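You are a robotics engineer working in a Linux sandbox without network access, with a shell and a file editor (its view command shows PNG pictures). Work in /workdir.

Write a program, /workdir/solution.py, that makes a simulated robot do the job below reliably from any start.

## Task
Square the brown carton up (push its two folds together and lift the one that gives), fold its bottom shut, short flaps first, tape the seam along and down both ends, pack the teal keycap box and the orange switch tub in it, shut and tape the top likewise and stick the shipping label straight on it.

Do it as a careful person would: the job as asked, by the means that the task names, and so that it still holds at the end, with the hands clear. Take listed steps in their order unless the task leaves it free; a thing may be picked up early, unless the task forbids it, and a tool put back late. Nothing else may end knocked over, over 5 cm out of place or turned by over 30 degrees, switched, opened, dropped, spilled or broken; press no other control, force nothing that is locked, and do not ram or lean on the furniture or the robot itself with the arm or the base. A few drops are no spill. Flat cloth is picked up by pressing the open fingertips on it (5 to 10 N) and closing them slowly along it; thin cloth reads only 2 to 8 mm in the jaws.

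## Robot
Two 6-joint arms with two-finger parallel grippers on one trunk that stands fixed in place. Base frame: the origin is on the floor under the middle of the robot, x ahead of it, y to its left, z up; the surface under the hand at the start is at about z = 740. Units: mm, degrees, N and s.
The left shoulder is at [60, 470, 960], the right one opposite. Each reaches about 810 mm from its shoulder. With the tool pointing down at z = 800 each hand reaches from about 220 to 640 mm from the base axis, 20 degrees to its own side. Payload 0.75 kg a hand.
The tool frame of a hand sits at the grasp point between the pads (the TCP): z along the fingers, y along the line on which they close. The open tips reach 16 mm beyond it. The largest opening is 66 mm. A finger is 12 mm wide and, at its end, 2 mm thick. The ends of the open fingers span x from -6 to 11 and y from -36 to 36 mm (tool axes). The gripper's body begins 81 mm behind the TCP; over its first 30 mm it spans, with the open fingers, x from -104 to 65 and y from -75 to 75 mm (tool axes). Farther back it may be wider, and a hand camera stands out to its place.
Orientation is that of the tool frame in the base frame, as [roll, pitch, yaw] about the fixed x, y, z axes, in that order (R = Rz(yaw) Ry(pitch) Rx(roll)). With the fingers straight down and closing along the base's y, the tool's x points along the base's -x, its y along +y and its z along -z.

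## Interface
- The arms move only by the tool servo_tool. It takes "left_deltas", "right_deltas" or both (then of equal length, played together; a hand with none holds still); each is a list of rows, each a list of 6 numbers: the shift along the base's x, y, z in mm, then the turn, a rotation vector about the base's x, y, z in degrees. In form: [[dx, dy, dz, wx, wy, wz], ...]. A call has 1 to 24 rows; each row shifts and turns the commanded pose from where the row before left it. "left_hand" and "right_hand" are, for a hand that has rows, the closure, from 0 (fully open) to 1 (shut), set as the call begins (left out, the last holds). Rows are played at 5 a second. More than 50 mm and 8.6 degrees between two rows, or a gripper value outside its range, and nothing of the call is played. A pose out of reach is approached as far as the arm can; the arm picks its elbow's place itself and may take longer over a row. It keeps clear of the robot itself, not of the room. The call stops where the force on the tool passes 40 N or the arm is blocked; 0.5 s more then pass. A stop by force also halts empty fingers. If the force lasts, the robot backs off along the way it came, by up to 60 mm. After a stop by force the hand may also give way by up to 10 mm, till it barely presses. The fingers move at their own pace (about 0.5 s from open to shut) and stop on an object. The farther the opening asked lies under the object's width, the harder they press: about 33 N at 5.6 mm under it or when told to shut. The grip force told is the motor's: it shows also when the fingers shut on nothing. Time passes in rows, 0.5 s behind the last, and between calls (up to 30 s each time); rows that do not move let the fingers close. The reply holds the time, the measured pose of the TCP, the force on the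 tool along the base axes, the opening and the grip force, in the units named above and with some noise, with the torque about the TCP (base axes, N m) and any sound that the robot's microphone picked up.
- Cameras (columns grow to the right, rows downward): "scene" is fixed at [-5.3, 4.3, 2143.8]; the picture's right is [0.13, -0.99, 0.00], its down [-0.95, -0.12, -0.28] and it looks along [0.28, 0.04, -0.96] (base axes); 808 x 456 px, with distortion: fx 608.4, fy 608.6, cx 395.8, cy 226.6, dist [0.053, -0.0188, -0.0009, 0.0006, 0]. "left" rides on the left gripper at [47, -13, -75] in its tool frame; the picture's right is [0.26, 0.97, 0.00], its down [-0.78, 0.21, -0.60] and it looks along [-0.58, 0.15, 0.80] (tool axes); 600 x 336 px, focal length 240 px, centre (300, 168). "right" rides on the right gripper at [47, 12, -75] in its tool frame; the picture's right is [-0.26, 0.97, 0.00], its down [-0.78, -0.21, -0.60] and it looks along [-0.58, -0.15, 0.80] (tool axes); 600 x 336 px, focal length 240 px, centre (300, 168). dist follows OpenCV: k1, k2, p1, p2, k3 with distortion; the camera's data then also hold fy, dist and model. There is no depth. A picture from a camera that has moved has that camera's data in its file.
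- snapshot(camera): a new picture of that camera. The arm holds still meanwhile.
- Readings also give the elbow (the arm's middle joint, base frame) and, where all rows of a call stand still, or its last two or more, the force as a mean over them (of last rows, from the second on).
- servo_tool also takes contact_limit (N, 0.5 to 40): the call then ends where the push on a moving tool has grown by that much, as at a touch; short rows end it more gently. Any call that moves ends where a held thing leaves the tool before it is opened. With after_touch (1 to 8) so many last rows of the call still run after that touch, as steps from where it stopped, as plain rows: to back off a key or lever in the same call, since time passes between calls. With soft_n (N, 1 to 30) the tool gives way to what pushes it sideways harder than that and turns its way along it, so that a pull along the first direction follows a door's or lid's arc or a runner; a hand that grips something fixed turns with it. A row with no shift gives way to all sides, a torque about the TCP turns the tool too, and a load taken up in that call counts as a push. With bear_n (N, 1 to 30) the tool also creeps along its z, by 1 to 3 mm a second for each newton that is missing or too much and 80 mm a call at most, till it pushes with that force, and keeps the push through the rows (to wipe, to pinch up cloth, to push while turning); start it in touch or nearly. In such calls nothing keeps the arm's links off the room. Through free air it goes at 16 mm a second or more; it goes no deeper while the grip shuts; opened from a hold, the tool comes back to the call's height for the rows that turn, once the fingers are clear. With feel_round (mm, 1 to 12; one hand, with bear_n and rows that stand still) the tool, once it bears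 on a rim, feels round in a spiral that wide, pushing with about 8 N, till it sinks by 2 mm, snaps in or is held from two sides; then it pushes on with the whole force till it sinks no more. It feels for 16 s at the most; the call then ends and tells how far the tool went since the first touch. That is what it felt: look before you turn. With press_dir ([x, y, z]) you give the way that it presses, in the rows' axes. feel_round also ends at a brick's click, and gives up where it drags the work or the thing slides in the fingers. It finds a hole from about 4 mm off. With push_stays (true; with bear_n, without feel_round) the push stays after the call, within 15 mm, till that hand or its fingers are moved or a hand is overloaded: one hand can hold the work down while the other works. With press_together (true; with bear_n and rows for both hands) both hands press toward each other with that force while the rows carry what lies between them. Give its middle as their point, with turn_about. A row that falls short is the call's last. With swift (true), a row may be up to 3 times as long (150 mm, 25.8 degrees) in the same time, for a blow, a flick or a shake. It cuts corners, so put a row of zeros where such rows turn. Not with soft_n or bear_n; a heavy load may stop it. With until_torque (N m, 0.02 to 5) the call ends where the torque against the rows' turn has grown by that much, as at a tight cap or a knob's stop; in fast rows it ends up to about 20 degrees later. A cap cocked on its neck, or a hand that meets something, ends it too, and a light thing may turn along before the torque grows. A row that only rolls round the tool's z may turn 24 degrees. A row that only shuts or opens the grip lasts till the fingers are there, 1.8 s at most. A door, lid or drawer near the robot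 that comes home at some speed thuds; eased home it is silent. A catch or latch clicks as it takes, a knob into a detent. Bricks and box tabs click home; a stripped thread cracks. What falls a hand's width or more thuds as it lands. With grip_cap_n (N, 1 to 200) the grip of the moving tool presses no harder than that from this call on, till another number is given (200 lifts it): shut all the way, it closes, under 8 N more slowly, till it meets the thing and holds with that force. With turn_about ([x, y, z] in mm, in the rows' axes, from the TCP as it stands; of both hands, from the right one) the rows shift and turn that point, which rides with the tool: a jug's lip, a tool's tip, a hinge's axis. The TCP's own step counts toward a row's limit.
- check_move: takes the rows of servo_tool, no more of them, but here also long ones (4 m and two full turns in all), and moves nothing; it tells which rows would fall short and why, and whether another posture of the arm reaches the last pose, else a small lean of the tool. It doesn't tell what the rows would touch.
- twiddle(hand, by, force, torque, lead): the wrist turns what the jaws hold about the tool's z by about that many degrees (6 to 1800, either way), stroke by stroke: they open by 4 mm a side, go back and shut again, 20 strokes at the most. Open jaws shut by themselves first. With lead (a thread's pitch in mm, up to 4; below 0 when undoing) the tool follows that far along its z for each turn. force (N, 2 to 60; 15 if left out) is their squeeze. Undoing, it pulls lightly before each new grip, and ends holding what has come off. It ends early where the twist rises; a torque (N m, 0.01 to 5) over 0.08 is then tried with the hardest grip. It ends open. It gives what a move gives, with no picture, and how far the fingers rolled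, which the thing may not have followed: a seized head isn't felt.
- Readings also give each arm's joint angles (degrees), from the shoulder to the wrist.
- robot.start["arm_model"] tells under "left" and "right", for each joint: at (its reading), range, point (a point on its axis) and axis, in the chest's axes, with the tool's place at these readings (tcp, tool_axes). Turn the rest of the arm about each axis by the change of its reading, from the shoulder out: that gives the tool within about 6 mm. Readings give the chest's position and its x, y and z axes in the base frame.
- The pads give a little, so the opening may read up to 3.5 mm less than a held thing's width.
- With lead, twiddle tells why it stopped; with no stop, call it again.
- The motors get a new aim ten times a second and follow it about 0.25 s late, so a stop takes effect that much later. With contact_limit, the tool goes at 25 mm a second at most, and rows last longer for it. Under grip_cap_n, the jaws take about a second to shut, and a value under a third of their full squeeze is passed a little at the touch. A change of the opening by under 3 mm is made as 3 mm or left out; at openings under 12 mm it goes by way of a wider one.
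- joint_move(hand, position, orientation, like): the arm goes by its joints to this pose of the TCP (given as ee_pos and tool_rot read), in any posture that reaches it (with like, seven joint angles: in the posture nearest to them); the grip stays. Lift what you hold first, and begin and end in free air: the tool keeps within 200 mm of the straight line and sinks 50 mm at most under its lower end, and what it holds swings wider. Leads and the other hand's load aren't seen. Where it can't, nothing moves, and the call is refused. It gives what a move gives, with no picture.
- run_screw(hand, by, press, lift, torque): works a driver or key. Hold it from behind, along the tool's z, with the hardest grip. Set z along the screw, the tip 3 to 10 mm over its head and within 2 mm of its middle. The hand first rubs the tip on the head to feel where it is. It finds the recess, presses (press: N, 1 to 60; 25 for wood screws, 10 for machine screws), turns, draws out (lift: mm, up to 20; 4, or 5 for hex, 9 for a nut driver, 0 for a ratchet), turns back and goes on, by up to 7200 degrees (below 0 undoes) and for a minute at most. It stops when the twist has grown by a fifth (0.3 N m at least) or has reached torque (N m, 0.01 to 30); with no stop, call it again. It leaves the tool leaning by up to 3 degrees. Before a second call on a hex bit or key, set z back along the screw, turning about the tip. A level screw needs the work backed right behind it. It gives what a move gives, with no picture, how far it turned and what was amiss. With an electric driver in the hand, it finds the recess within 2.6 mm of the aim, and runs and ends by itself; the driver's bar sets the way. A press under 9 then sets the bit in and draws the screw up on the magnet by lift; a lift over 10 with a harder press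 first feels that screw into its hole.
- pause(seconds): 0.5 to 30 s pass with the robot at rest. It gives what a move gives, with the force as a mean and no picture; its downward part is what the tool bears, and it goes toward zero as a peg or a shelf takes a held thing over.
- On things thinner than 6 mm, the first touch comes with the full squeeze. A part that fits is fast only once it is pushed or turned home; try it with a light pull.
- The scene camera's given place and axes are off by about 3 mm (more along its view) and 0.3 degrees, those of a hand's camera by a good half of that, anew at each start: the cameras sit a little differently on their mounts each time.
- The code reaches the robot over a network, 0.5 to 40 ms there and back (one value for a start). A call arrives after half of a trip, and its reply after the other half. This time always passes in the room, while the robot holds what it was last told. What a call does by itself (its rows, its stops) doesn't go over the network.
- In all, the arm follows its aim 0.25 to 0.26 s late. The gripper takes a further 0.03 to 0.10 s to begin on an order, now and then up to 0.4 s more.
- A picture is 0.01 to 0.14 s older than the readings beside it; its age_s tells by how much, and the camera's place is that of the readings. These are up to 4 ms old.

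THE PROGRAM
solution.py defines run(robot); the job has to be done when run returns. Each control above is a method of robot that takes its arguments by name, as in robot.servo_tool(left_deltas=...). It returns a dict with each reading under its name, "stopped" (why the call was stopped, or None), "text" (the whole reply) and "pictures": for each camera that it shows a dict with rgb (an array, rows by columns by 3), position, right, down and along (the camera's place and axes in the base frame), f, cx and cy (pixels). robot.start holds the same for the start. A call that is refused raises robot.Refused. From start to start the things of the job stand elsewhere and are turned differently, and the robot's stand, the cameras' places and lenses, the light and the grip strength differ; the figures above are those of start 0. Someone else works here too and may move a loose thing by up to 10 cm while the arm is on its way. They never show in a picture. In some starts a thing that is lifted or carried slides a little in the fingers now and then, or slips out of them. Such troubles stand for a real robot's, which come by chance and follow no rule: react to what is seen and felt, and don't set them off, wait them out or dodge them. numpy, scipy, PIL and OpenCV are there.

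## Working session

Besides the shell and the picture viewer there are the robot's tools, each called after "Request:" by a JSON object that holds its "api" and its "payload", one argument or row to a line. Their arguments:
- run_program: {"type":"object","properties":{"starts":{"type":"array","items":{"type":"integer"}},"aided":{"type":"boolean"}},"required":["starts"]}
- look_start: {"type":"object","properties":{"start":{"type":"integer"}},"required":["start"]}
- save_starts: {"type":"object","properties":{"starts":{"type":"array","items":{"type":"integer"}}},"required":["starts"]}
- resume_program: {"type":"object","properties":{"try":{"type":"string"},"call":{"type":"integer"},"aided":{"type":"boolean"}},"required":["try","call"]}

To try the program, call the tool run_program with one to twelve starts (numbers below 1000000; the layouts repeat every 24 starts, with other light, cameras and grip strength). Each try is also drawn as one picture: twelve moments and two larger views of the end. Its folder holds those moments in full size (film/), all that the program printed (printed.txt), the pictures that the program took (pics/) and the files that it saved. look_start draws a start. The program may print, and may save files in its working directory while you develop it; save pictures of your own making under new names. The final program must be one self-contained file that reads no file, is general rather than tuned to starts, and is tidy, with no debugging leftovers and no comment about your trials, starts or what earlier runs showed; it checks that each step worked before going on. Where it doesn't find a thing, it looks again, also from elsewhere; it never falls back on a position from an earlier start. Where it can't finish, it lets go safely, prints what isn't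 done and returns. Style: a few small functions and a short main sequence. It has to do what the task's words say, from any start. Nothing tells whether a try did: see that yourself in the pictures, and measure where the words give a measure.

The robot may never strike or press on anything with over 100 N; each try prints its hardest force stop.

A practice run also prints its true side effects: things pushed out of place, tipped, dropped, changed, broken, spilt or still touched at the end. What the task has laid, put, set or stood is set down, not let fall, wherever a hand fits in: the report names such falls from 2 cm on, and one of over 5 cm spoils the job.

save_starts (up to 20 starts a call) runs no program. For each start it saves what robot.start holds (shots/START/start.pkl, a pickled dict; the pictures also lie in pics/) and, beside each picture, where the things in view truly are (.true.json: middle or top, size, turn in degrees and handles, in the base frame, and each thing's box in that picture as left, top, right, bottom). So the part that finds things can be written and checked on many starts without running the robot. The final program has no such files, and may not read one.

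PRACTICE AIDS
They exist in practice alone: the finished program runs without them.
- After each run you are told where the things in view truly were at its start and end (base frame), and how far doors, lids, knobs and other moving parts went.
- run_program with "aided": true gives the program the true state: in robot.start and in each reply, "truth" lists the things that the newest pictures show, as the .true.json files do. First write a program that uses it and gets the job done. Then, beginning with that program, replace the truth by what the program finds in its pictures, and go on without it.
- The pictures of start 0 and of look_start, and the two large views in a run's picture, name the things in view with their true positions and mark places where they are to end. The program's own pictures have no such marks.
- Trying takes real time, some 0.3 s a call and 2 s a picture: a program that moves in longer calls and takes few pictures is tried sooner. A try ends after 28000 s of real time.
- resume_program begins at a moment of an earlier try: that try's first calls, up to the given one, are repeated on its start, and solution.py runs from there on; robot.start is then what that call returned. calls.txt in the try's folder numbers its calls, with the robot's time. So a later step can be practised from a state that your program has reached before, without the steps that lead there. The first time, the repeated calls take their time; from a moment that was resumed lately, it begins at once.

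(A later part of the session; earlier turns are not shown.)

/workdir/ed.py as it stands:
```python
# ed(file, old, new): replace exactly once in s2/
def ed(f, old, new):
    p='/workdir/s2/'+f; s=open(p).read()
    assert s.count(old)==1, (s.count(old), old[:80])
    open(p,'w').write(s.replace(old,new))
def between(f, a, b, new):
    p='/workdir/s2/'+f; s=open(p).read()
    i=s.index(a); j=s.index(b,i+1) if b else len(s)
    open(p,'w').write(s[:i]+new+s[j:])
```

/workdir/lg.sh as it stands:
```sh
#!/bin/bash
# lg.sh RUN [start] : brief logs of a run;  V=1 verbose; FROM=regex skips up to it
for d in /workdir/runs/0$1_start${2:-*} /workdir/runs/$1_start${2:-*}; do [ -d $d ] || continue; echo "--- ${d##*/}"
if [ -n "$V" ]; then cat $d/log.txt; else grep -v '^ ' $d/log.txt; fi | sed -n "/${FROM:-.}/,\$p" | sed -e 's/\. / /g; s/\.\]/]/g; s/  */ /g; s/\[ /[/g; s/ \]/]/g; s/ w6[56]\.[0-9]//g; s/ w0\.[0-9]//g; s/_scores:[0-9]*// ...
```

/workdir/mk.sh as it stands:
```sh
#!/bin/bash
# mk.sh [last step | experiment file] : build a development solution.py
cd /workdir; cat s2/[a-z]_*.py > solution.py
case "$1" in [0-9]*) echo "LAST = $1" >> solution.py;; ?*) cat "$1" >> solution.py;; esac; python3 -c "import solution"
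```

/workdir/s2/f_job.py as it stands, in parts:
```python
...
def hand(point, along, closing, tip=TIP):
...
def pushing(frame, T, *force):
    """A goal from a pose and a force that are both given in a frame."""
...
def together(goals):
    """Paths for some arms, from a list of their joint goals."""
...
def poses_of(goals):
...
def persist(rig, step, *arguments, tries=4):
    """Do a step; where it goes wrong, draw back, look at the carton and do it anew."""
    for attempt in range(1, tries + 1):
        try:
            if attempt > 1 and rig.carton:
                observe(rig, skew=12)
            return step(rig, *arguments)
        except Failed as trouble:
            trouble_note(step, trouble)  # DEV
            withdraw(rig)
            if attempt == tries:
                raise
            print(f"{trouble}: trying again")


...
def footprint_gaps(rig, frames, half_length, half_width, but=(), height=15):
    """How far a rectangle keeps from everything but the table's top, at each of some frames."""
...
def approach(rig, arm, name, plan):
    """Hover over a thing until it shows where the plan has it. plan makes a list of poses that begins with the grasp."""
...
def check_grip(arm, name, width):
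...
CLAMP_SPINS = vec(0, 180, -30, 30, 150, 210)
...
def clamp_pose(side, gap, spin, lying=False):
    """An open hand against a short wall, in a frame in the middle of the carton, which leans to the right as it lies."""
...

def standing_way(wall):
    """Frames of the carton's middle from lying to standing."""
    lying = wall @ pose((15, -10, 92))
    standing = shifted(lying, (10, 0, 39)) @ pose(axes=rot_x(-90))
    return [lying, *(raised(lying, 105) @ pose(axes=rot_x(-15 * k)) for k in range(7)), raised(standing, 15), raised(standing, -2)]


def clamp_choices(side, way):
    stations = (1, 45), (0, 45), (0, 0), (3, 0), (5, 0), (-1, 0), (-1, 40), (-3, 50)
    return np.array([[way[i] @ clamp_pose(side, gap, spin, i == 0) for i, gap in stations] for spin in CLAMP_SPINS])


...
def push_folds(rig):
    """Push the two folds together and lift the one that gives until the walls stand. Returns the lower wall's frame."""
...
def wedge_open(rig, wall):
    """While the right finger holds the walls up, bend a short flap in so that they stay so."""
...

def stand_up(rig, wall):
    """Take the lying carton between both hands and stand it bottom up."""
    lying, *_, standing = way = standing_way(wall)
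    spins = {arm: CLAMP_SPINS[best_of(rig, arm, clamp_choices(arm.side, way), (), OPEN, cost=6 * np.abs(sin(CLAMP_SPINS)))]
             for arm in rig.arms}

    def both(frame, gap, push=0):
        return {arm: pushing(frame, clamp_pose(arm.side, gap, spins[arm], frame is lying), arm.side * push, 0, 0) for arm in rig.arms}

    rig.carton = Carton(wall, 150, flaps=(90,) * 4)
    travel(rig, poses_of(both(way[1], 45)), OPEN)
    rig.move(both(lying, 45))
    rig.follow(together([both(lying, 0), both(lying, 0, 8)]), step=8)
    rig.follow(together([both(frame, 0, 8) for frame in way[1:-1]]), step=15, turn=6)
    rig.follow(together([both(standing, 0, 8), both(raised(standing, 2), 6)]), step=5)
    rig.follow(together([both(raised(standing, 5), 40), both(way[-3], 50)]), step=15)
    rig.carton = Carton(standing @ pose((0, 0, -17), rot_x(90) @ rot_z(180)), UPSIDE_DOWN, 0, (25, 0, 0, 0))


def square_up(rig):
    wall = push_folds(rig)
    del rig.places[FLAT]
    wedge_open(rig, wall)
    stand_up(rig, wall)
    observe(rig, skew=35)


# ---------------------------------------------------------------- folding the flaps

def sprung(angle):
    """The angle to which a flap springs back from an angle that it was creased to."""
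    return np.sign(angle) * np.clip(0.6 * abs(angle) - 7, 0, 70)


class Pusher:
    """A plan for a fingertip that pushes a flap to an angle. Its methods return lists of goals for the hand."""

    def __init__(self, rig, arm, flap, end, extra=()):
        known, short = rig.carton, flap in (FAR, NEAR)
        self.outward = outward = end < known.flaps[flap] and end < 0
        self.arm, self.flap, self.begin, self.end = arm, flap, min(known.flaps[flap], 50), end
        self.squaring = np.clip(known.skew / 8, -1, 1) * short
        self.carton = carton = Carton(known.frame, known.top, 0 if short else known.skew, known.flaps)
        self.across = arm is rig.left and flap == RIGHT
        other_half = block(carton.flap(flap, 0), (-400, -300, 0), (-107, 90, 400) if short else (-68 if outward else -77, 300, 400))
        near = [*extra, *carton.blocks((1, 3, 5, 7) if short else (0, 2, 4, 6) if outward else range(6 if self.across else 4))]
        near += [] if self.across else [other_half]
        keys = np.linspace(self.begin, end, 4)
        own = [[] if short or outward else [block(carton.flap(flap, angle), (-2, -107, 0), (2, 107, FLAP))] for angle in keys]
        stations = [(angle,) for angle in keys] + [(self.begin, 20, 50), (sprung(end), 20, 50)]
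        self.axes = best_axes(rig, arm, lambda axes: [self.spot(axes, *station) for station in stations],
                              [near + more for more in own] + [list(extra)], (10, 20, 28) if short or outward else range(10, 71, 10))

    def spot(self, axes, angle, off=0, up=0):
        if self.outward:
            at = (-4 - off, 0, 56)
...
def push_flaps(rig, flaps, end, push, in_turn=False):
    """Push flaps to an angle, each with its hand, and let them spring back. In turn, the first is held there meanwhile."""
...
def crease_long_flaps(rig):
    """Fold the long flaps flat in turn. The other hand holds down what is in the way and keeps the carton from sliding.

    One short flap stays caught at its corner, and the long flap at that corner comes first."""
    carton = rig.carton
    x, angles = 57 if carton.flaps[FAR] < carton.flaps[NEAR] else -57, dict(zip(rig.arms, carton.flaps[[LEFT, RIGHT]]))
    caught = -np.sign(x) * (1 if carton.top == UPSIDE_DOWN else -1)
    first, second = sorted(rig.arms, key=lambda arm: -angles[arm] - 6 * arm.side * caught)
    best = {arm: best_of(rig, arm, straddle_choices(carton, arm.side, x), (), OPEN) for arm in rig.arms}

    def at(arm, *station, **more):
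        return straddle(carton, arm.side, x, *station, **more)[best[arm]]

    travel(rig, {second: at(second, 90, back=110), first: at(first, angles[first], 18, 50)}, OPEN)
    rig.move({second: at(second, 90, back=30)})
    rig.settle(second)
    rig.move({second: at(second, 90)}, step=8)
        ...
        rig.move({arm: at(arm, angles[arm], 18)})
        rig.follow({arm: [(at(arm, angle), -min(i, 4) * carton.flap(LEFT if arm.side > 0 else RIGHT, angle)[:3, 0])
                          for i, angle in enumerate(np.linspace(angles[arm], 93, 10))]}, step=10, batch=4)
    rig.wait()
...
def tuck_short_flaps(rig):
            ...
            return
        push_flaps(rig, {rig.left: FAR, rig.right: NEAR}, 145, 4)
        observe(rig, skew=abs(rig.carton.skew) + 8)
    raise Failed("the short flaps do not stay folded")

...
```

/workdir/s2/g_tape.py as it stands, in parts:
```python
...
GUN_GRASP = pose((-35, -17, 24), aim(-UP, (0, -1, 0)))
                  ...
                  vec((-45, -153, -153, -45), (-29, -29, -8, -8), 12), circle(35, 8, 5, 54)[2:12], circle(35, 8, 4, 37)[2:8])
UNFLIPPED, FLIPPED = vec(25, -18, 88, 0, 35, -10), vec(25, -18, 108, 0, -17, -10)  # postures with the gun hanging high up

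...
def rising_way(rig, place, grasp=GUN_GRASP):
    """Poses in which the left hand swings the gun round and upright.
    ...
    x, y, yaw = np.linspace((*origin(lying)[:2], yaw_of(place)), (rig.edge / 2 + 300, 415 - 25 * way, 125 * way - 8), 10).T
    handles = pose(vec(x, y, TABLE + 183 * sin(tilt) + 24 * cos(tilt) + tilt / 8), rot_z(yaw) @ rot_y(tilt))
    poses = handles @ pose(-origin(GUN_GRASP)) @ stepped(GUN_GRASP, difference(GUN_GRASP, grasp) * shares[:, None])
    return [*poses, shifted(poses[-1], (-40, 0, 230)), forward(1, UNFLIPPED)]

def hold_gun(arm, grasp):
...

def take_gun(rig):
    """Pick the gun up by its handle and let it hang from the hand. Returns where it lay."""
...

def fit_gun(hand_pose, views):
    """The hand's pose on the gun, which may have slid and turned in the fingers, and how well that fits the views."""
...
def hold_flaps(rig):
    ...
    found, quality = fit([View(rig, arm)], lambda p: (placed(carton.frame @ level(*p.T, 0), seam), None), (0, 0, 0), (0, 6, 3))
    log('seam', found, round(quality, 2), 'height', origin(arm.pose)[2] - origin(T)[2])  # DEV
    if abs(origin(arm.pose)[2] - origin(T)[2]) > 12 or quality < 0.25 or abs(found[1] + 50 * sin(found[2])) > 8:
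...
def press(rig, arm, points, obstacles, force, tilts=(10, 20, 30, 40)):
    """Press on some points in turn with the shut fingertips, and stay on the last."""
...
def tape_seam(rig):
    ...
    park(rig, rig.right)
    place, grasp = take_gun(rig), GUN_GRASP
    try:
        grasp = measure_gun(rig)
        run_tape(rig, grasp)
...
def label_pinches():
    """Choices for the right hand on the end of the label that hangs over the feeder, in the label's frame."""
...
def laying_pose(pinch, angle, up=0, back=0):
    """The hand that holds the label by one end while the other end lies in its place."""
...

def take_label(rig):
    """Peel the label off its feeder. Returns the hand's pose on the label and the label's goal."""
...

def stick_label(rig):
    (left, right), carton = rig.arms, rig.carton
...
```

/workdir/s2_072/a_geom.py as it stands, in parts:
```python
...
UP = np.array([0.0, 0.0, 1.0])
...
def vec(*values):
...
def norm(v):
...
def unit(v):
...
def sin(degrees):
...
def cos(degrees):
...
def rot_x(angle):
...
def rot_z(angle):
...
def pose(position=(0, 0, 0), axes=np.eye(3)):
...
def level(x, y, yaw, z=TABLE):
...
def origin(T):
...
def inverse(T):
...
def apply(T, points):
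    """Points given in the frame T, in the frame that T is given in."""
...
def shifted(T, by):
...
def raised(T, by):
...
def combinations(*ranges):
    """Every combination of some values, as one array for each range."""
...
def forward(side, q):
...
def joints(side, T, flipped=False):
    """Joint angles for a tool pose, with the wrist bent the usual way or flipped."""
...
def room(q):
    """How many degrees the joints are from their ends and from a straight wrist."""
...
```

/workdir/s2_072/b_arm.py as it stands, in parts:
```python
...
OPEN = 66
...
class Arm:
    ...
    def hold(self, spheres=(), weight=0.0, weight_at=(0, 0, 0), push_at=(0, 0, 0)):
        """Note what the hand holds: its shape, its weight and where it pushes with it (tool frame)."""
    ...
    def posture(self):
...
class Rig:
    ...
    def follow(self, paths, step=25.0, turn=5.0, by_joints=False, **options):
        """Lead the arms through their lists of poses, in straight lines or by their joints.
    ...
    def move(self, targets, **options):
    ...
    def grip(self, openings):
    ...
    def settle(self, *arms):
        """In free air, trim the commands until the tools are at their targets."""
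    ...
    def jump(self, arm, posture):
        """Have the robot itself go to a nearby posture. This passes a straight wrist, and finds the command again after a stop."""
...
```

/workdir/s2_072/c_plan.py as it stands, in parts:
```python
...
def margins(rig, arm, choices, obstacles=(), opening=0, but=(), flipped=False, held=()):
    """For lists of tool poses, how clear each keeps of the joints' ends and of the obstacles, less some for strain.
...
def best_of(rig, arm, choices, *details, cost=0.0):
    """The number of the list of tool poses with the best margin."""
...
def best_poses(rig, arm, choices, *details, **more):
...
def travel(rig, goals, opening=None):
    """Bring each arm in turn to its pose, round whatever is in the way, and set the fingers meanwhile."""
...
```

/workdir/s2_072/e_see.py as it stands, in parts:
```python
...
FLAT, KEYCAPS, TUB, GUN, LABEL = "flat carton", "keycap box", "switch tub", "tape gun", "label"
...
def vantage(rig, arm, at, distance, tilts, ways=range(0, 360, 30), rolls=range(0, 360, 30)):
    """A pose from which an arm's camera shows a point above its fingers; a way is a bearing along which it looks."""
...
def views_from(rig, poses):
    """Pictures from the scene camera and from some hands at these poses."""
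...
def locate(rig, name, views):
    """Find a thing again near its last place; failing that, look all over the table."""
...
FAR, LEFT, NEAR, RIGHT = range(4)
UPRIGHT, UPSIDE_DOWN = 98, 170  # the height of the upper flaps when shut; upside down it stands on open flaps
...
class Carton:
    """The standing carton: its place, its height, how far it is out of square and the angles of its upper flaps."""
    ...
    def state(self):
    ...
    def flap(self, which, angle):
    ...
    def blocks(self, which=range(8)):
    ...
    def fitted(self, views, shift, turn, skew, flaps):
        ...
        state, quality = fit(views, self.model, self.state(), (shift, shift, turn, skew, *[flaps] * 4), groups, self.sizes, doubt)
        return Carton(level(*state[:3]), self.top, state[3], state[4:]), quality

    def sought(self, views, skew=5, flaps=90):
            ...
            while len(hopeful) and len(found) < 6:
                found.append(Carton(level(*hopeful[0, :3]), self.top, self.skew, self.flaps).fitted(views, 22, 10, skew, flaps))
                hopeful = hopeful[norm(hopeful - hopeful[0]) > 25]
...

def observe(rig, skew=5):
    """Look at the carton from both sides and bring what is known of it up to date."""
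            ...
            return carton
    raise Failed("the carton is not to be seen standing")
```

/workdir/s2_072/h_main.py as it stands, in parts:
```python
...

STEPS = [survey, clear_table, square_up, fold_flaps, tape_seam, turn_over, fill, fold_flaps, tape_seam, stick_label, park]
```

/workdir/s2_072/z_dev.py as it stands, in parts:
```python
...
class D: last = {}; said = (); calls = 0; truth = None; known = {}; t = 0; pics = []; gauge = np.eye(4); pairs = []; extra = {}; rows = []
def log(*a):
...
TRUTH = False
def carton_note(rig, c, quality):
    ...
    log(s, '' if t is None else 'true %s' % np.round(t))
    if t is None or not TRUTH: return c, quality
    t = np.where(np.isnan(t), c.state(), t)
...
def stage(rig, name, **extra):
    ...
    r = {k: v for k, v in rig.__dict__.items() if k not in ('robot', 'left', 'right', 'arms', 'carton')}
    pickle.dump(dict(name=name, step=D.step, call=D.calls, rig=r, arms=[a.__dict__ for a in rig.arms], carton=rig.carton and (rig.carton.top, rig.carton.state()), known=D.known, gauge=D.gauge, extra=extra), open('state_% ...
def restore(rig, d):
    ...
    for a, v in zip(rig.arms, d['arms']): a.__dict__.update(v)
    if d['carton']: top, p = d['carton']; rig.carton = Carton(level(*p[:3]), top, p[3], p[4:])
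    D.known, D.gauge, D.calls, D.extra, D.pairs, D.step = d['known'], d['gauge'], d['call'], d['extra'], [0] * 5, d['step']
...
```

View /workdir/v/a.png

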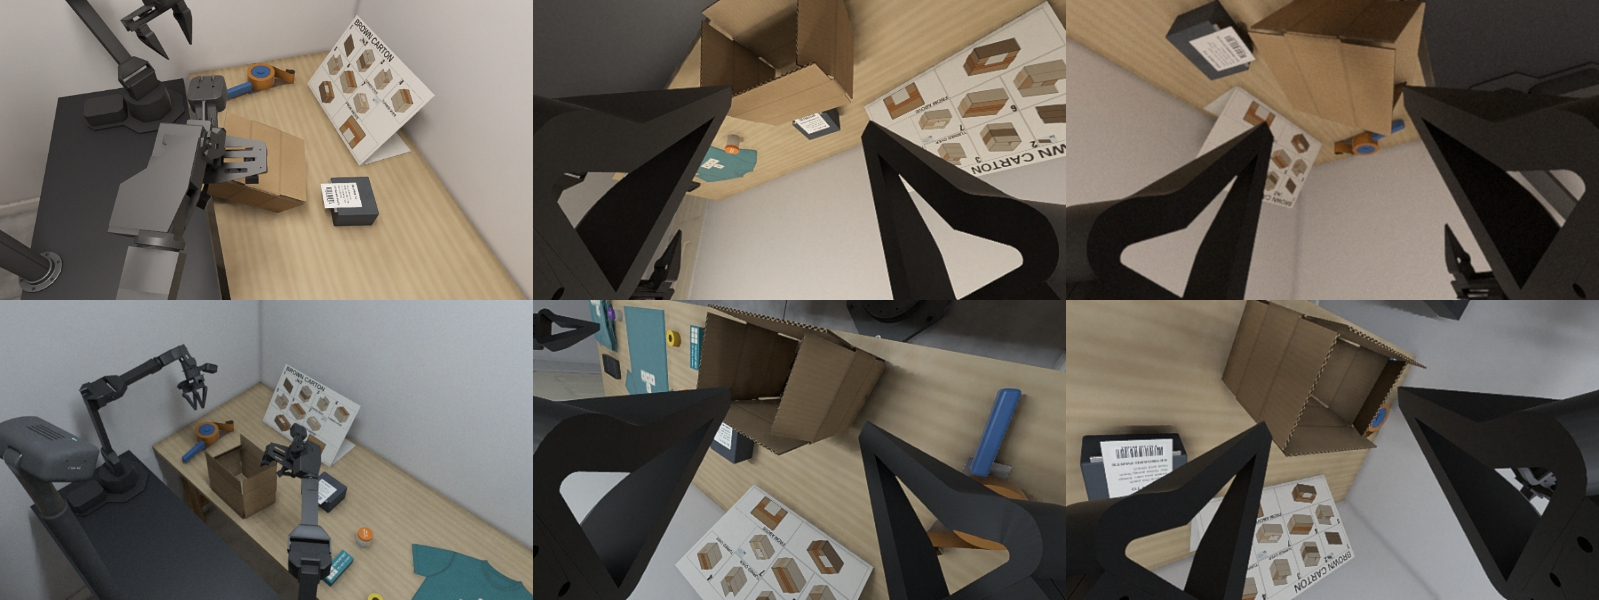

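```bash
cd /workdir; echo 'def run(robot): pass' > solution.py; V=1 ./lg.sh 72 5 | grep 'find label\|furniture' | head -3
```

```text
furniture 198.0 748.0 666.0
find label m0.83 q0.55 [545 22] -12 err [-0.8 2.7] 0.7 gauge [0.3 1.2 0.2] res [1.3 0.3 0.9 0.4 0.4]
```

Request:
{"api": "resume_program", "payload": {
  "try": "072_start5",
  "call": 190,
  "aided": true
}}

```text
start 5: the program ran to its end; ended at 285 s after 0 calls; force stops 0; side effects: parcel right is still touched; parcel left is still touched; parcel left bottom is still touched; picture: runs/074_start5/film.png
truly, at the start (base frame, mm): teal keycap box middle [340.0, -69.0, 756.0], turned 139.0 degrees; brown carton inside top [442.0, 386.0, 818.0], turned -120.0 degrees; orange switch tub middle [363.0, 65.0, 771.0], turned 155.0 degrees; shipping label middle [546.0, 20.0, 815.0], turned -103.0 degrees; brown carton left bottom flap middle [422.0, 433.0, 748.0], turned to 0.0 degrees (shut 90.0, open 0.0); brown carton front bottom flap middle [404.0, 409.0, 742.0], turned to 0.0 degrees (shut 90.0, open 0.0); brown carton right wall middle [385.0, 211.0, 744.0], turned to 2.0 degrees (shut 90.0, open 0.0); brown carton left wall middle [491.0, 392.0, 748.0], turned to 2.0 degrees (shut 90.0, open 0.0); brown carton right top flap middle [454.0, 171.0, 744.0], turned to -0.0 degrees (shut 90.0, open 0.0); brown carton right bottom flap middle [316.0, 252.0, 744.0], turned to -0.0 degrees (shut 90.0, open 0.0); brown carton back bottom flap middle [328.0, 280.0, 751.0], turned to 0.0 degrees (shut 90.0, open 0.0); blue tape gun middle [438.0, 599.0, 769.0], turned 14.0 degrees; brown carton back wall middle [400.0, 237.0, 751.0], turned to 178.0 degrees (shut 90.0,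 open 0.0); brown carton back top flap middle [472.0, 195.0, 751.0], turned to 0.0 degrees (shut 90.0, open 0.0); label feeder middle [578.0, 13.0, 777.0], turned -103.0 degrees; brown carton left top flap middle [560.0, 352.0, 748.0], turned to 0.0 degrees (shut 90.0, open 0.0)
truly, at the end (base frame, mm): brown carton middle [322.0, 161.0, 836.0], turned -107.0 degrees; brown carton inside top [363.0, 149.0, 911.0], turned -107.0 degrees; shipping label middle [546.0, 20.0, 815.0], turned -103.0 degrees; brown carton right wall middle [355.0, 49.0, 878.0], turned to 96.6 degrees (shut 90.0, open 0.0); brown carton left wall middle [416.0, 253.0, 877.0], turned to 96.6 degrees (shut 90.0, open 0.0); brown carton left bottom flap middle [374.0, 247.0, 942.0], turned to 28.6 degrees (shut 90.0, open 0.0); brown carton right bottom flap middle [313.0, 61.0, 945.0], turned to -0.1 degrees (shut 90.0, open 0.0); brown carton right top flap middle [397.0, 36.0, 810.0], turned to 0.1 degrees (shut 90.0, open 0.0); brown carton left top flap middle [458.0, 241.0, 810.0], turned to 0.8 degrees (shut 90.0, open 0.0); brown carton back wall middle [450.0, 141.0, 919.0], turned to 83.4 degrees (shut 90.0, open 0.0); brown carton back bottom flap middle [406.0, 154.0, 990.0], turned to -1.0 degrees (shut 90.0, open 0.0); brown carton front bottom flap middle [277.0, 174.0, 906.0], turned to -1.5 degrees (shut 90.0, open 0.0); brown carton front top flap middle [370.0, 147.0, 769.0], turned to 8.8 degrees (shut 90.0, open 0.0); brown carton back top flap middle [493.0, 128.0, 849.0], turned to 0.0 degrees (shut 90.0, open 0.0); label feeder middle [578.0, 13.0, 777.0], turned -103.0 degrees; blue tape gun middle [438.0, 599.0, 769.0], turned 14.0 degrees
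truly, parts that move: brown carton left bottom flap turns from 90 (shut) to 0 (open) degrees: 0 at the start, 0 to 60.3 on the way, 28.6 at the end; brown carton front bottom flap turns from 90 (shut) to 0 (open) degrees: 0 at the start, -5 to 0.1 on the way, -1.5 at the end; brown carton right wall turns from 90 (shut) to 0 (open) degrees: 2 at the start, 2 to 96.6 on the way, 96.6 at the end; brown carton left wall turns from 90 (shut) to 0 (open) degrees: 2 at the start, 2 to 96.6 on the way, 96.6 at the end; brown carton right top flap turns from 90 (shut) to 0 (open) degrees: -0 at the start, -0 to 0.1 on the way, 0.1 at the end; brown carton right bottom flap turns from 90 (shut) to 0 (open) degrees: -0 at the start, -0.1 to -0 on the way, -0.1 at the end; brown carton back bottom flap turns from 90 (shut) to 0 (open) degrees: 0 at the start, -1 to 0.6 on the way, -1 at the end; brown carton back wall turns from 90 (shut) to 0 (open) degrees: 178 at the start, 83.4 to 178 on the way, 83.4 at the end
```

```bash
cd /workdir; python3 - <<'E'
from ed import *
ed('f_job.py','''        rig.follow({arm: [(at(arm, angle), -min(i, 4) * carton.flap(LEFT if arm.side > 0 else RIGHT, angle)[:3, 0])
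                          for i, angle in enumerate(np.linspace(angles[arm], 93, 10))]}, step=10, batch=4)''','''        rig.follow({arm: [(at(arm, angle), -min(i, 5) * carton.flap(LEFT if arm.side > 0 else RIGHT, angle)[:3, 0])
                          for i, angle in enumerate(np.linspace(angles[arm], 97, 10))]}, step=10, batch=4)''')
# lying carton
ed('e_see.py','''        return Carton(level(*state[:3]), self.top, state[3], state[4:]), quality''','''        return type(self)(level(*state[:3]), self.top, state[3], state[4:]), quality''')
ed('e_see.py','''found.append(Carton(level(*hopeful''','''found.append(type(self)(level(*hopeful''')
ed('e_see.py','''def observe(rig, skew=5):''','''class LyingCarton(Carton):
    """The squared carton as it lies on a long wall. Its place is that of the middle of this wall."""

    def panels(self, x, y, yaw, *angles):
        frames = super().panels(0, 0, 0, *angles)
        hinge = level(x, y, yaw) @ pose((0, -47, 2), rot_x(90) @ rot_z(270))
        return (hinge @ inverse(frames[..., LEFT, :, :]))[..., None, :, :] @ frames


def observe(rig, skew=5):''')
ed('e_see.py','"the carton is not to be seen standing"','"the carton is not to be seen as it should be"')
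between('f_job.py','def standing_way(','def clamp_choices','''def standing_way(wall, skew=10):
    """Frames of the carton's middle from lying to standing."""
    lying = wall @ pose((90 * sin(skew), -10, 92))
    standing = shifted(lying, (10, 0, 39)) @ pose(axes=rot_x(-90))
    return [lying, *(raised(lying, 120) @ pose(axes=rot_x(-15 * k)) for k in range(7)), raised(standing, 15), raised(standing, -2)]


''')
between('f_job.py','def stand_up(','# ---------------------------------------------------------------- folding the flaps','''def square_up(rig):
    rig.carton = None
    wall = push_folds(rig)
    wedge_open(rig, wall)
    rig.carton = LyingCarton(wall, UPSIDE_DOWN, 11, (30, 0, 0, 0))
    observe(rig, skew=15)
    del rig.places[FLAT]


def stand_up(rig):
    """Take the lying carton between both hands and stand it bottom up."""
    carton = rig.carton
    if not isinstance(carton, LyingCarton):
        return
    lying, *_, standing = way = standing_way(raised(carton.frame, -carton.top), carton.skew)
    spins = {arm: CLAMP_SPINS[best_of(rig, arm, clamp_choices(arm.side, way), (), OPEN, cost=6 * np.abs(sin(CLAMP_SPINS)))]
             for arm in rig.arms}

    def both(frame, gap, push=0):
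        return {arm: pushing(frame, clamp_pose(arm.side, gap, spins[arm], frame is lying), arm.side * push, 0, 0) for arm in rig.arms}

    travel(rig, poses_of(both(way[1], 45)), OPEN)
    rig.move(both(lying, 45))
    rig.follow(together([both(lying, 0), both(lying, 0, 9)]), step=8)
    rig.carton = Carton(standing @ pose((0, 0, -17), rot_x(90) @ rot_z(180)), UPSIDE_DOWN, carton.skew, carton.flaps)
    rig.follow(together([both(frame, 0, 9) for frame in way[1:-1]]), step=15, turn=6, batch=12)
    rig.follow(together([both(standing, 0, 9), both(raised(standing, 2), 6)]), step=5)
    rig.follow(together([both(raised(standing, 5), 40), both(way[-3], 50)]), step=15)
    try:
        observe(rig, skew=15)
    except Failed:
        rig.carton = carton
        raise


''')
ed('f_job.py','''            if attempt > 1 and rig.carton:''','''            if attempt > 1 and rig.carton and FLAT not in rig.places:''')
ed('h_main.py','square_up, fold_flaps','square_up, stand_up, fold_flaps')
# gun
ed('g_tape.py','''UNFLIPPED, FLIPPED = vec(25, -18, 88, 0, 35, -10), vec(25, -18, 108, 0, -17, -10)  # postures with the gun hanging high up''',
'''RISEN, UNFLIPPED, FLIPPED = vec(25, -18, (88, 108, 108), 0, (35, 17, -17), -10)  # postures with the gun hanging high up''')
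ed('g_tape.py','24 * cos(tilt) + tilt / 8)','24 * cos(tilt) - tilt / 16)')
ed('g_tape.py','forward(1, UNFLIPPED)]','forward(1, RISEN)]')
between('g_tape.py','def take_gun(','def fit_gun(','''def grasp_gun(rig):
    arm = rig.left

    def plan(place):
        twists = np.arange(-14, 15, 2)
        choices = place @ pose(origin(GUN_GRASP), rot_z(twists) @ GUN_GRASP[:3, :3])
        return [choices[(np.abs(twists) + 99 * (room(arm.joints(choices)) < 4)).argmin()]]

    grasp, = approach(rig, arm, GUN, plan)
    rig.move({arm: raised(grasp, 45)}, grips={arm: 50})
    rig.settle(arm)
    rig.move({arm: grasp}, step=10)
    rig.grip({arm: 0})
    check_grip(arm, GUN, 22)
    hold_gun(arm, GUN_GRASP)
    del rig.places[GUN]
    return grasp @ inverse(GUN_GRASP)


def raise_gun(rig, place):
    arm = rig.left
    rig.follow({arm: rising_way(rig, place)[1:]}, step=20, turn=5, batch=12)
    check_grip(arm, GUN, 22)
    rig.move({arm: forward(arm.side, UNFLIPPED)}, by_joints=True)
    rig.jump(arm, FLIPPED)


def put_gun_back(rig, place, grasp):
    arm, way = rig.left, rising_way(rig, place, grasp)
    try:
        if arm.posture[4] < 0:
            travel(rig, {arm: forward(arm.side, FLIPPED)})
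            rig.jump(arm, UNFLIPPED)
            rig.move({arm: way[-1]}, by_joints=True)
        if len(arm.held):
            rig.follow({arm: way[norm(origin(np.array(way)) - origin(arm.pose)).argmin()::-1]}, step=15, turn=4, batch=12)
    finally:
        arm.hold()
        rig.places[GUN] = place
    rig.grip({arm: 50})
    rig.move({arm: raised(arm.target, 100)})


''')
ed('g_tape.py','''    place, grasp = take_gun(rig), GUN_GRASP
    try:
''','''    place, grasp = grasp_gun(rig), GUN_GRASP
    try:
        raise_gun(rig, place)
''')
ed('z_dev.py','''carton=rig.carton and (rig.carton.top, rig.carton.state()), known''','''carton=rig.carton and (rig.carton.top, rig.carton.state()), kind=type(rig.carton).__name__, known''')
ed('z_dev.py','''rig.carton = Carton(level(*p[:3]), top, p[3], p[4:])''','''rig.carton = globals()[d.get('kind', 'Carton')](level(*p[:3]), top, p[3], p[4:])''')
ed('z_dev.py','''    if t is None or not TRUTH: return c, quality''','''    if isinstance(c, LyingCarton):
        K = {t['name']: t for p in D.pics[-3:] for t in p['truth'] or []}
        if 'brown carton back wall' in K: log('lying err', (apply(c.panels(*c.state())[RIGHT], (0, 0, -47)) - apply(D.gauge, K['brown carton back wall']['centre'])).round(), K['brown carton back wall']['now'] - 90)
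    if t is None or not TRUTH: return c, quality''')
E
./mk.sh; cat dry.py | head -50; python3 dry.py 0 2 2>&1 | tail -30 | cut -c1-200
```

```text
# dry run of the job on a kinematic stand-in: dry.py [-v] starts...
import sys,os,pickle,glob,types,time,traceback
src=''.join(open(f).read() for f in sorted(glob.glob('/workdir/s2/[a-z]_*.py'))); exec(compile(src,'solution.py','exec'))
V='-v' in sys.argv; SAG=SAG*0; PLAY=PLAY*0; PLAY_BY_LOAD=PLAY_BY_LOAD*0
def log(*a):
    s=' '.join(map(str,a))
    if V or not s.startswith((' ','fold miss','gain','cut')): print('   ',s)
class Fake:
    Refused=ZeroDivisionError
    def __init__(s): s.start=pickle.load(open('/workdir/shots/0/start.pkl','rb')); s.worst={}
    def reply(s):
        r=dict(stopped=None,text='heard: rip snap\n')
        for a in s.rig.arms:
            T=s.T[a.name]; r[a.name+'_ee_pos']=origin(T); r[a.name+'_tool_rot']=Rotation.from_matrix(T[:3,:3]).as_euler('xyz',True); r[a.name+'_grip_width']=max(s.o[a.name],2.4)
            r[a.name+'_joint angles']=[0]*5+[a.aim[4],0]
        return r
    def pause(s,**k): return s.reply()
    def joint_move(s,hand,position,orientation,like): s.T[hand]=pose(position,Rotation.from_euler('xyz',orientation,True).as_matrix()); r=s.reply(); r[hand+'_joint angles'][5]=like[5]; return r
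    def servo_tool(s,**k):
        D.calls+=1; P={}
        for a in s.rig.arms:
            s.o[a.name]=OPEN*(1-k[a.name+'_hand']) if a.name+'_hand' in k else s.o[a.name]; P[a]=[]
            for row in k.get(a.name+'_deltas',[]): s.T[a.name]=stepped(s.T[a.name],np.array(row)); P[a].append(s.T[a.name])
        r=s.reply()
        for a in s.rig.arms: a.read(r)
        for a,Ts in P.items():
            if not Ts: continue
            q=a.joints(np.array(Ts)); sp=np.r_[hand_spheres(a,s.o[a.name])[16:],a.held]
            sets={'furn%d'%i:[b] for i,b in enumerate(s.rig.furniture)}; sets.update({n:[block(T,*b) for b in THINGS[n].boxes] for n,T in s.rig.places.items()})
            sets['arm']=arm_blocks(s.rig.other(a))
            for n,B in sets.items():
                g=gaps(a,q[-1:] if n=='arm' else q,sp,B).min()
                if g<3 and not (n=='furn0' and len(a.held)): key=(where2(),a.name[0],n); s.worst[key]=min(s.worst.get(key,99),round(g))
            if room(q).min()<2: s.worst[(where2(),a.name[0],'room')]=round(room(q).min())
        return r
def where2():
    f=inspect.currentframe().f_back.f_back
    while f.f_code.co_name in SKIP: f=f.f_back
    return f.f_code.co_name
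def note(*a): pass
def stage(*a,**k): pass
tape_note=find_note=check_grip=note
def carton_note(rig,c,q): return c,q
gun_note=note
def fit(*a): return np.zeros(3),1
def fit_gun(*a): return GUN_GRASP,1
def View(*a): return None
def find(rig,views,name,*a,**k): return rig.places[name]
def _fitted(self,*a): return self,1
Carton.fitted=_fitted
start 0 edge 198.0
    site squaring_scores:1222 [363.  85.] -100 margins [9, 18, 11, 11] score -1 here -1008
    slide clearance 31.0 6 7 [393 160 -68] [ 363   85 -100]
    site squaring_scores:1222 [363.  85.] -100 margins [9, 18, 11, 11] score -1 here -1
    TROUBLE fold_flaps the short flaps do not stay folded #102 [('fold_flaps', 1908), ('tuck_short_flaps', 1500)]
    calls 102 cpu 3 wedge_open/l/tape gun:3
start 2 edge 294.0
    site squaring_scores:1222 [399.  70.] -100 margins [16, 18, 11, 11] score -2 here -1021
    slide clearance 23.0 14 20 [ 519  265 -173] [ 459  190 -165] [ 399  115 -124]
    site squaring_scores:1222 [399.  70.] -100 margins [16, 18, 11, 11] score -2 here -1020
    slide clearance 23.0 10 14 [ 474  205 -173] [ 414  130 -132]
    site squaring_scores:1222 [399.  70.] -100 margins [16, 18, 11, 11] score -2 here -2
    TROUBLE fold_flaps the short flaps do not stay folded #110 [('fold_flaps', 1908), ('tuck_short_flaps', 1500)]
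    calls 110 cpu 3 
```

```bash
cd /workdir; python3 - <<'E'
from ed import *
ed('f_job.py','''        push_flaps(rig, {rig.left: FAR, rig.right: NEAR}, 145, 4)
        observe(rig, skew=abs(rig.carton.skew) + 8)''','''        push_flaps(rig, {rig.left: FAR, rig.right: NEAR}, 145, 4)
        rig.carton.skew /= 3
        observe(rig, skew=15)''')
E
./mk.sh; python3 dry.py 0 1 2 3 4 5 6 8 13 17 21 2>&1 | grep -v 'slide clear\|site ' | cut -c1-200
```

```text
start 0 edge 198.0
    seam [0. 0. 0.] 1 height -0.00037062809201415803
    seam [0. 0. 0.] 1 height -3.267204215262609e-05
    calls 378 cpu 35 wedge_open/l/tape gun:3
start 1 edge 194.0
    seam [0. 0. 0.] 1 height -0.00030684170656058996
    plan take_between:1797 l -10
    seam [0. 0. 0.] 1 height -0.00037062809144572384
    calls 375 cpu 29 take_between/l/furn1:-4
start 2 edge 294.0
    seam [0. 0. 0.] 1 height -0.0003706280924689054
    seam [0. 0. 0.] 1 height -3.267204260737344e-05
    calls 375 cpu 17 
start 3 edge 250.0
    seam [0. 0. 0.] 1 height -0.00037062809383314743
    seam [0. 0. 0.] 1 height -3.2672042948433955e-05
    plan take_label:1864 r -32
    calls 370 cpu 25 
start 4 edge 306.0
    seam [0. 0. 0.] 1 height -0.0003706280925825922
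    seam [0. 0. 0.] 1 height -3.267204510848387e-05
    plan take_label:1864 r 1
    calls 383 cpu 15 
start 5 edge 198.0
    seam [0. 0. 0.] 1 height -0.00037062809417420794
    seam [0. 0. 0.] 1 height 0.0002387854647167842
    plan take_label:1864 r -26
    calls 393 cpu 38 stick_label/r/room:2
start 6 edge 198.0
    seam [0. 0. 0.] 1 height -3.267204431267601e-05
    seam [0. 0. 0.] 1 height 0.0002387854628977948
    plan take_label:1864 r -32
    calls 397 cpu 36 slide_flat/r/furn1:3
start 8 edge 250.0
    plan stand_up:1374 l -3
    seam [0. 0. 0.] 1 height -0.00037062809417420794
    seam [0. 0. 0.] 1 height -3.2672042948433955e-05
    calls 386 cpu 31 stand_up/l/furn0:0
start 13 edge 194.0
    plan stand_up:1374 l 1
    seam [0. 0. 0.] 1 height -0.00030684170656058996
    plan take_between:1797 r 0
    seam [0. 0. 0.] 1 height -3.2672042948433955e-05
    calls 388 cpu 35 carry/l/flat carton:-11 carry/r/flat carton:2 take_between/r/label:2 hold_flaps/r/room:1
start 17 edge 250.0
    seam [0. 0. 0.] 1 height -0.0003706280931510264
    seam [0. 0. 0.] 1 height -3.267204203893925e-05
    plan take_label:1864 r -3
    calls 385 cpu 29 
start 21 edge 198.0
    plan carry:1127 l 3
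    plan stand_up:1374 l -12
    seam [0. 0. 0.] 1 height -0.0003706280942878948
    seam [0. 0. 0.] 1 height -3.267204419898917e-05
    plan take_label:1864 r -10
    calls 387 cpu 27 carry/l/flat carton:-11 carry/r/flat carton:2 wedge_open/l/tape gun:-6 stand_up/l/tape gun:-5
```

```bash
cd /workdir; grep -h MOVED runs/07[12]*/log.txt | grep -v 'start_long\|push_flaps' | sed 's/array(//g; s/, dtype=int32)//g; s/\.0//g' | cut -c7-190 | head -30; grep -l MOVED runs/07[12]*/log.txt | tr '\n' ' '
```

```text
brown carton ([279, 94, 861], 504) [266, 33, 861] #505 observe:989 [[ 75,  81, 294], [  79, -257,  293]]
brown carton back wall ([361, -36, 861], 504) [384, -65, 861] #505 observe:989 [[ -6, 211, 294], [  -2, -127,  293]]
brown carton ([381, 70, 861], 548) [412, -57, 861] #549 observe:989 [[  2,  98, 296], [-109, -641,  209]]
brown carton ([372, 76, 859], 560) [394, 22, 861] #561 observe:989 [[  5,  99, 301], [  11, -246,  295]]
brown carton ([265, -6, 861], 450) [286, 34, 861] #451 observe:989 [[ 75, 183, 292], [  78, -145,  257]]
brown carton back wall ([401, -79, 861], 450) [416, -49, 861] #451 observe:989 [[-60, 256, 292], [-57, -72, 257]]
brown carton ([334, 94, 861], 488) [347, 19, 861] #489 observe:989 [[  2, 103, 294], [ -62, -662,  208]]
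runs/072_start0/log.txt runs/072_start3/log.txt runs/072_start4/log.txt runs/072_start6/log.txt 
```

```bash
cd /workdir; python3 - <<'E'
from ed import *
between('g_tape.py','def take_label(','def stick_label(','''def label_choices(label, carton):
    """Ways to bring the label from its feeder onto the carton, as lists of poses of the right hand."""
    return np.array([[label @ pinch, label @ pinch @ pose((0, 0, -45)), goal @ laying_pose(pinch, 6), label @ shifted(pinch, (-32, 0, 80)),
                      goal @ laying_pose(pinch, 44, 35), goal @ laying_pose(pinch, 6, 50, 60)]
                     for goal in (carton.frame, carton.frame @ pose(axes=rot_z(180))) for pinch in label_pinches()])


def clear_feeder(rig):
    """Draw the parcel to the left with a fingertip if it stands in the way of the hand that takes the label."""
    arm, label = rig.left, raised(rig.places[LABEL], 75)
    for _ in range(3):
        carton, shifts = rig.carton, vec(*combinations((0, -30), range(0, 211, 30)), 0)
        moved = [Carton(frame, UPRIGHT, 0, carton.flaps) for frame in shifted(carton.frame, shifts)]
        scores = [min(margins(rig, rig.right, label_choices(label, there), [there.blocks()] * 4, 14, [LABEL]).max(), 8,
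                      footprint_gaps(rig, raised(there.frame, -UPRIGHT), 109, 79) - 5, origin(there.frame)[0] - rig.edge - 55)
                  for there in moved] - norm(shifts) / 40 - 3 * shifts.any(1)
        log('feeder', shifts[scores.argmax()], round(scores.max()), round(scores[0]))  # DEV
        if scores.argmax() == 0:
            return
        shift = shifts[scores.argmax()]
        press(rig, arm, [apply(carton.frame, (0, 0, 0)) + 55 * unit(shift)], carton.blocks(range(4)), 9, (10, 20))
        rig.move({arm: (shifted(arm.target, shift), 3 * unit(shift) - 9 * UP)}, step=10)
        rig.follow({arm: [(arm.target, -9 * UP), raised(arm.target, 60)]})
        rig.carton = moved[scores.argmax()]
        observe(rig)


def take_label(rig):
    """Peel the label off its feeder. Returns the hand's pose on the label and the label's goal."""
    arm, carton = rig.right, rig.carton
    at = raised(rig.places[LABEL], 75)
    label = raised(locate(rig, LABEL, views_from(rig, {arm: vantage(rig, arm, origin(at), 230, (0, 15, 30))})), 75)
    pinch, before, laid, peeled, *_ = best_poses(rig, arm, label_choices(label, carton), [carton.blocks()] * 4, 14, [LABEL])
    travel(rig, {arm: raised(before, 40)}, 22)
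    rig.move({arm: before})
    rig.settle(arm)
    rig.move({arm: pinch}, step=6)
    rig.settle(arm)
    rig.grip({arm: 0})
    rig.move({arm: peeled}, step=6, batch=4)
    pinch = inverse(label) @ pinch
    return pinch, laid @ inverse(laying_pose(pinch, 6))


''')
ed('h_main.py','tape_seam, stick_label','tape_seam, clear_feeder, stick_label')
ed('g_tape.py',"    log('seam', found, round(quality, 2), 'height', origin(arm.pose)[2] - origin(T)[2])","    log('seam', found, round(quality, 2), 'height', round(origin(arm.pose)[2] - origin(T)[2]))")
E
./mk.sh; python3 dry.py 3 5 6 17 21 2>&1 | grep -v 'slide clear\|site \|seam' | cut -c1-200
```

```text
start 3 edge 250.0
    feeder [-30. 120.   0.] -5 -32
    feeder [0. 0. 0.] 1 1
    plan take_label:1887 r 1
    calls 376 cpu 30 
start 5 edge 198.0
    feeder [-30. 120.   0.] 2 -26
    feeder [0. 0. 0.] 8 8
    calls 400 cpu 39 stick_label/r/furn1:-2
start 6 edge 198.0
    feeder [-30. 210.   0.] -1 -32
    feeder [0. 0. 0.] 8 8
    calls 403 cpu 40 slide_flat/r/furn1:3
start 17 edge 250.0
    feeder [0. 0. 0.] -3 -3
    plan take_label:1887 r -3
    calls 385 cpu 37 
start 21 edge 198.0
    plan carry:1127 l 3
    plan stand_up:1374 l -12
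    feeder [ 0. 90.  0.] 3 -10
    feeder [0. 0. 0.] 8 8
    calls 394 cpu 43 carry/l/flat carton:-11 carry/r/flat carton:2 wedge_open/l/tape gun:-6 stand_up/l/tape gun:-5
```

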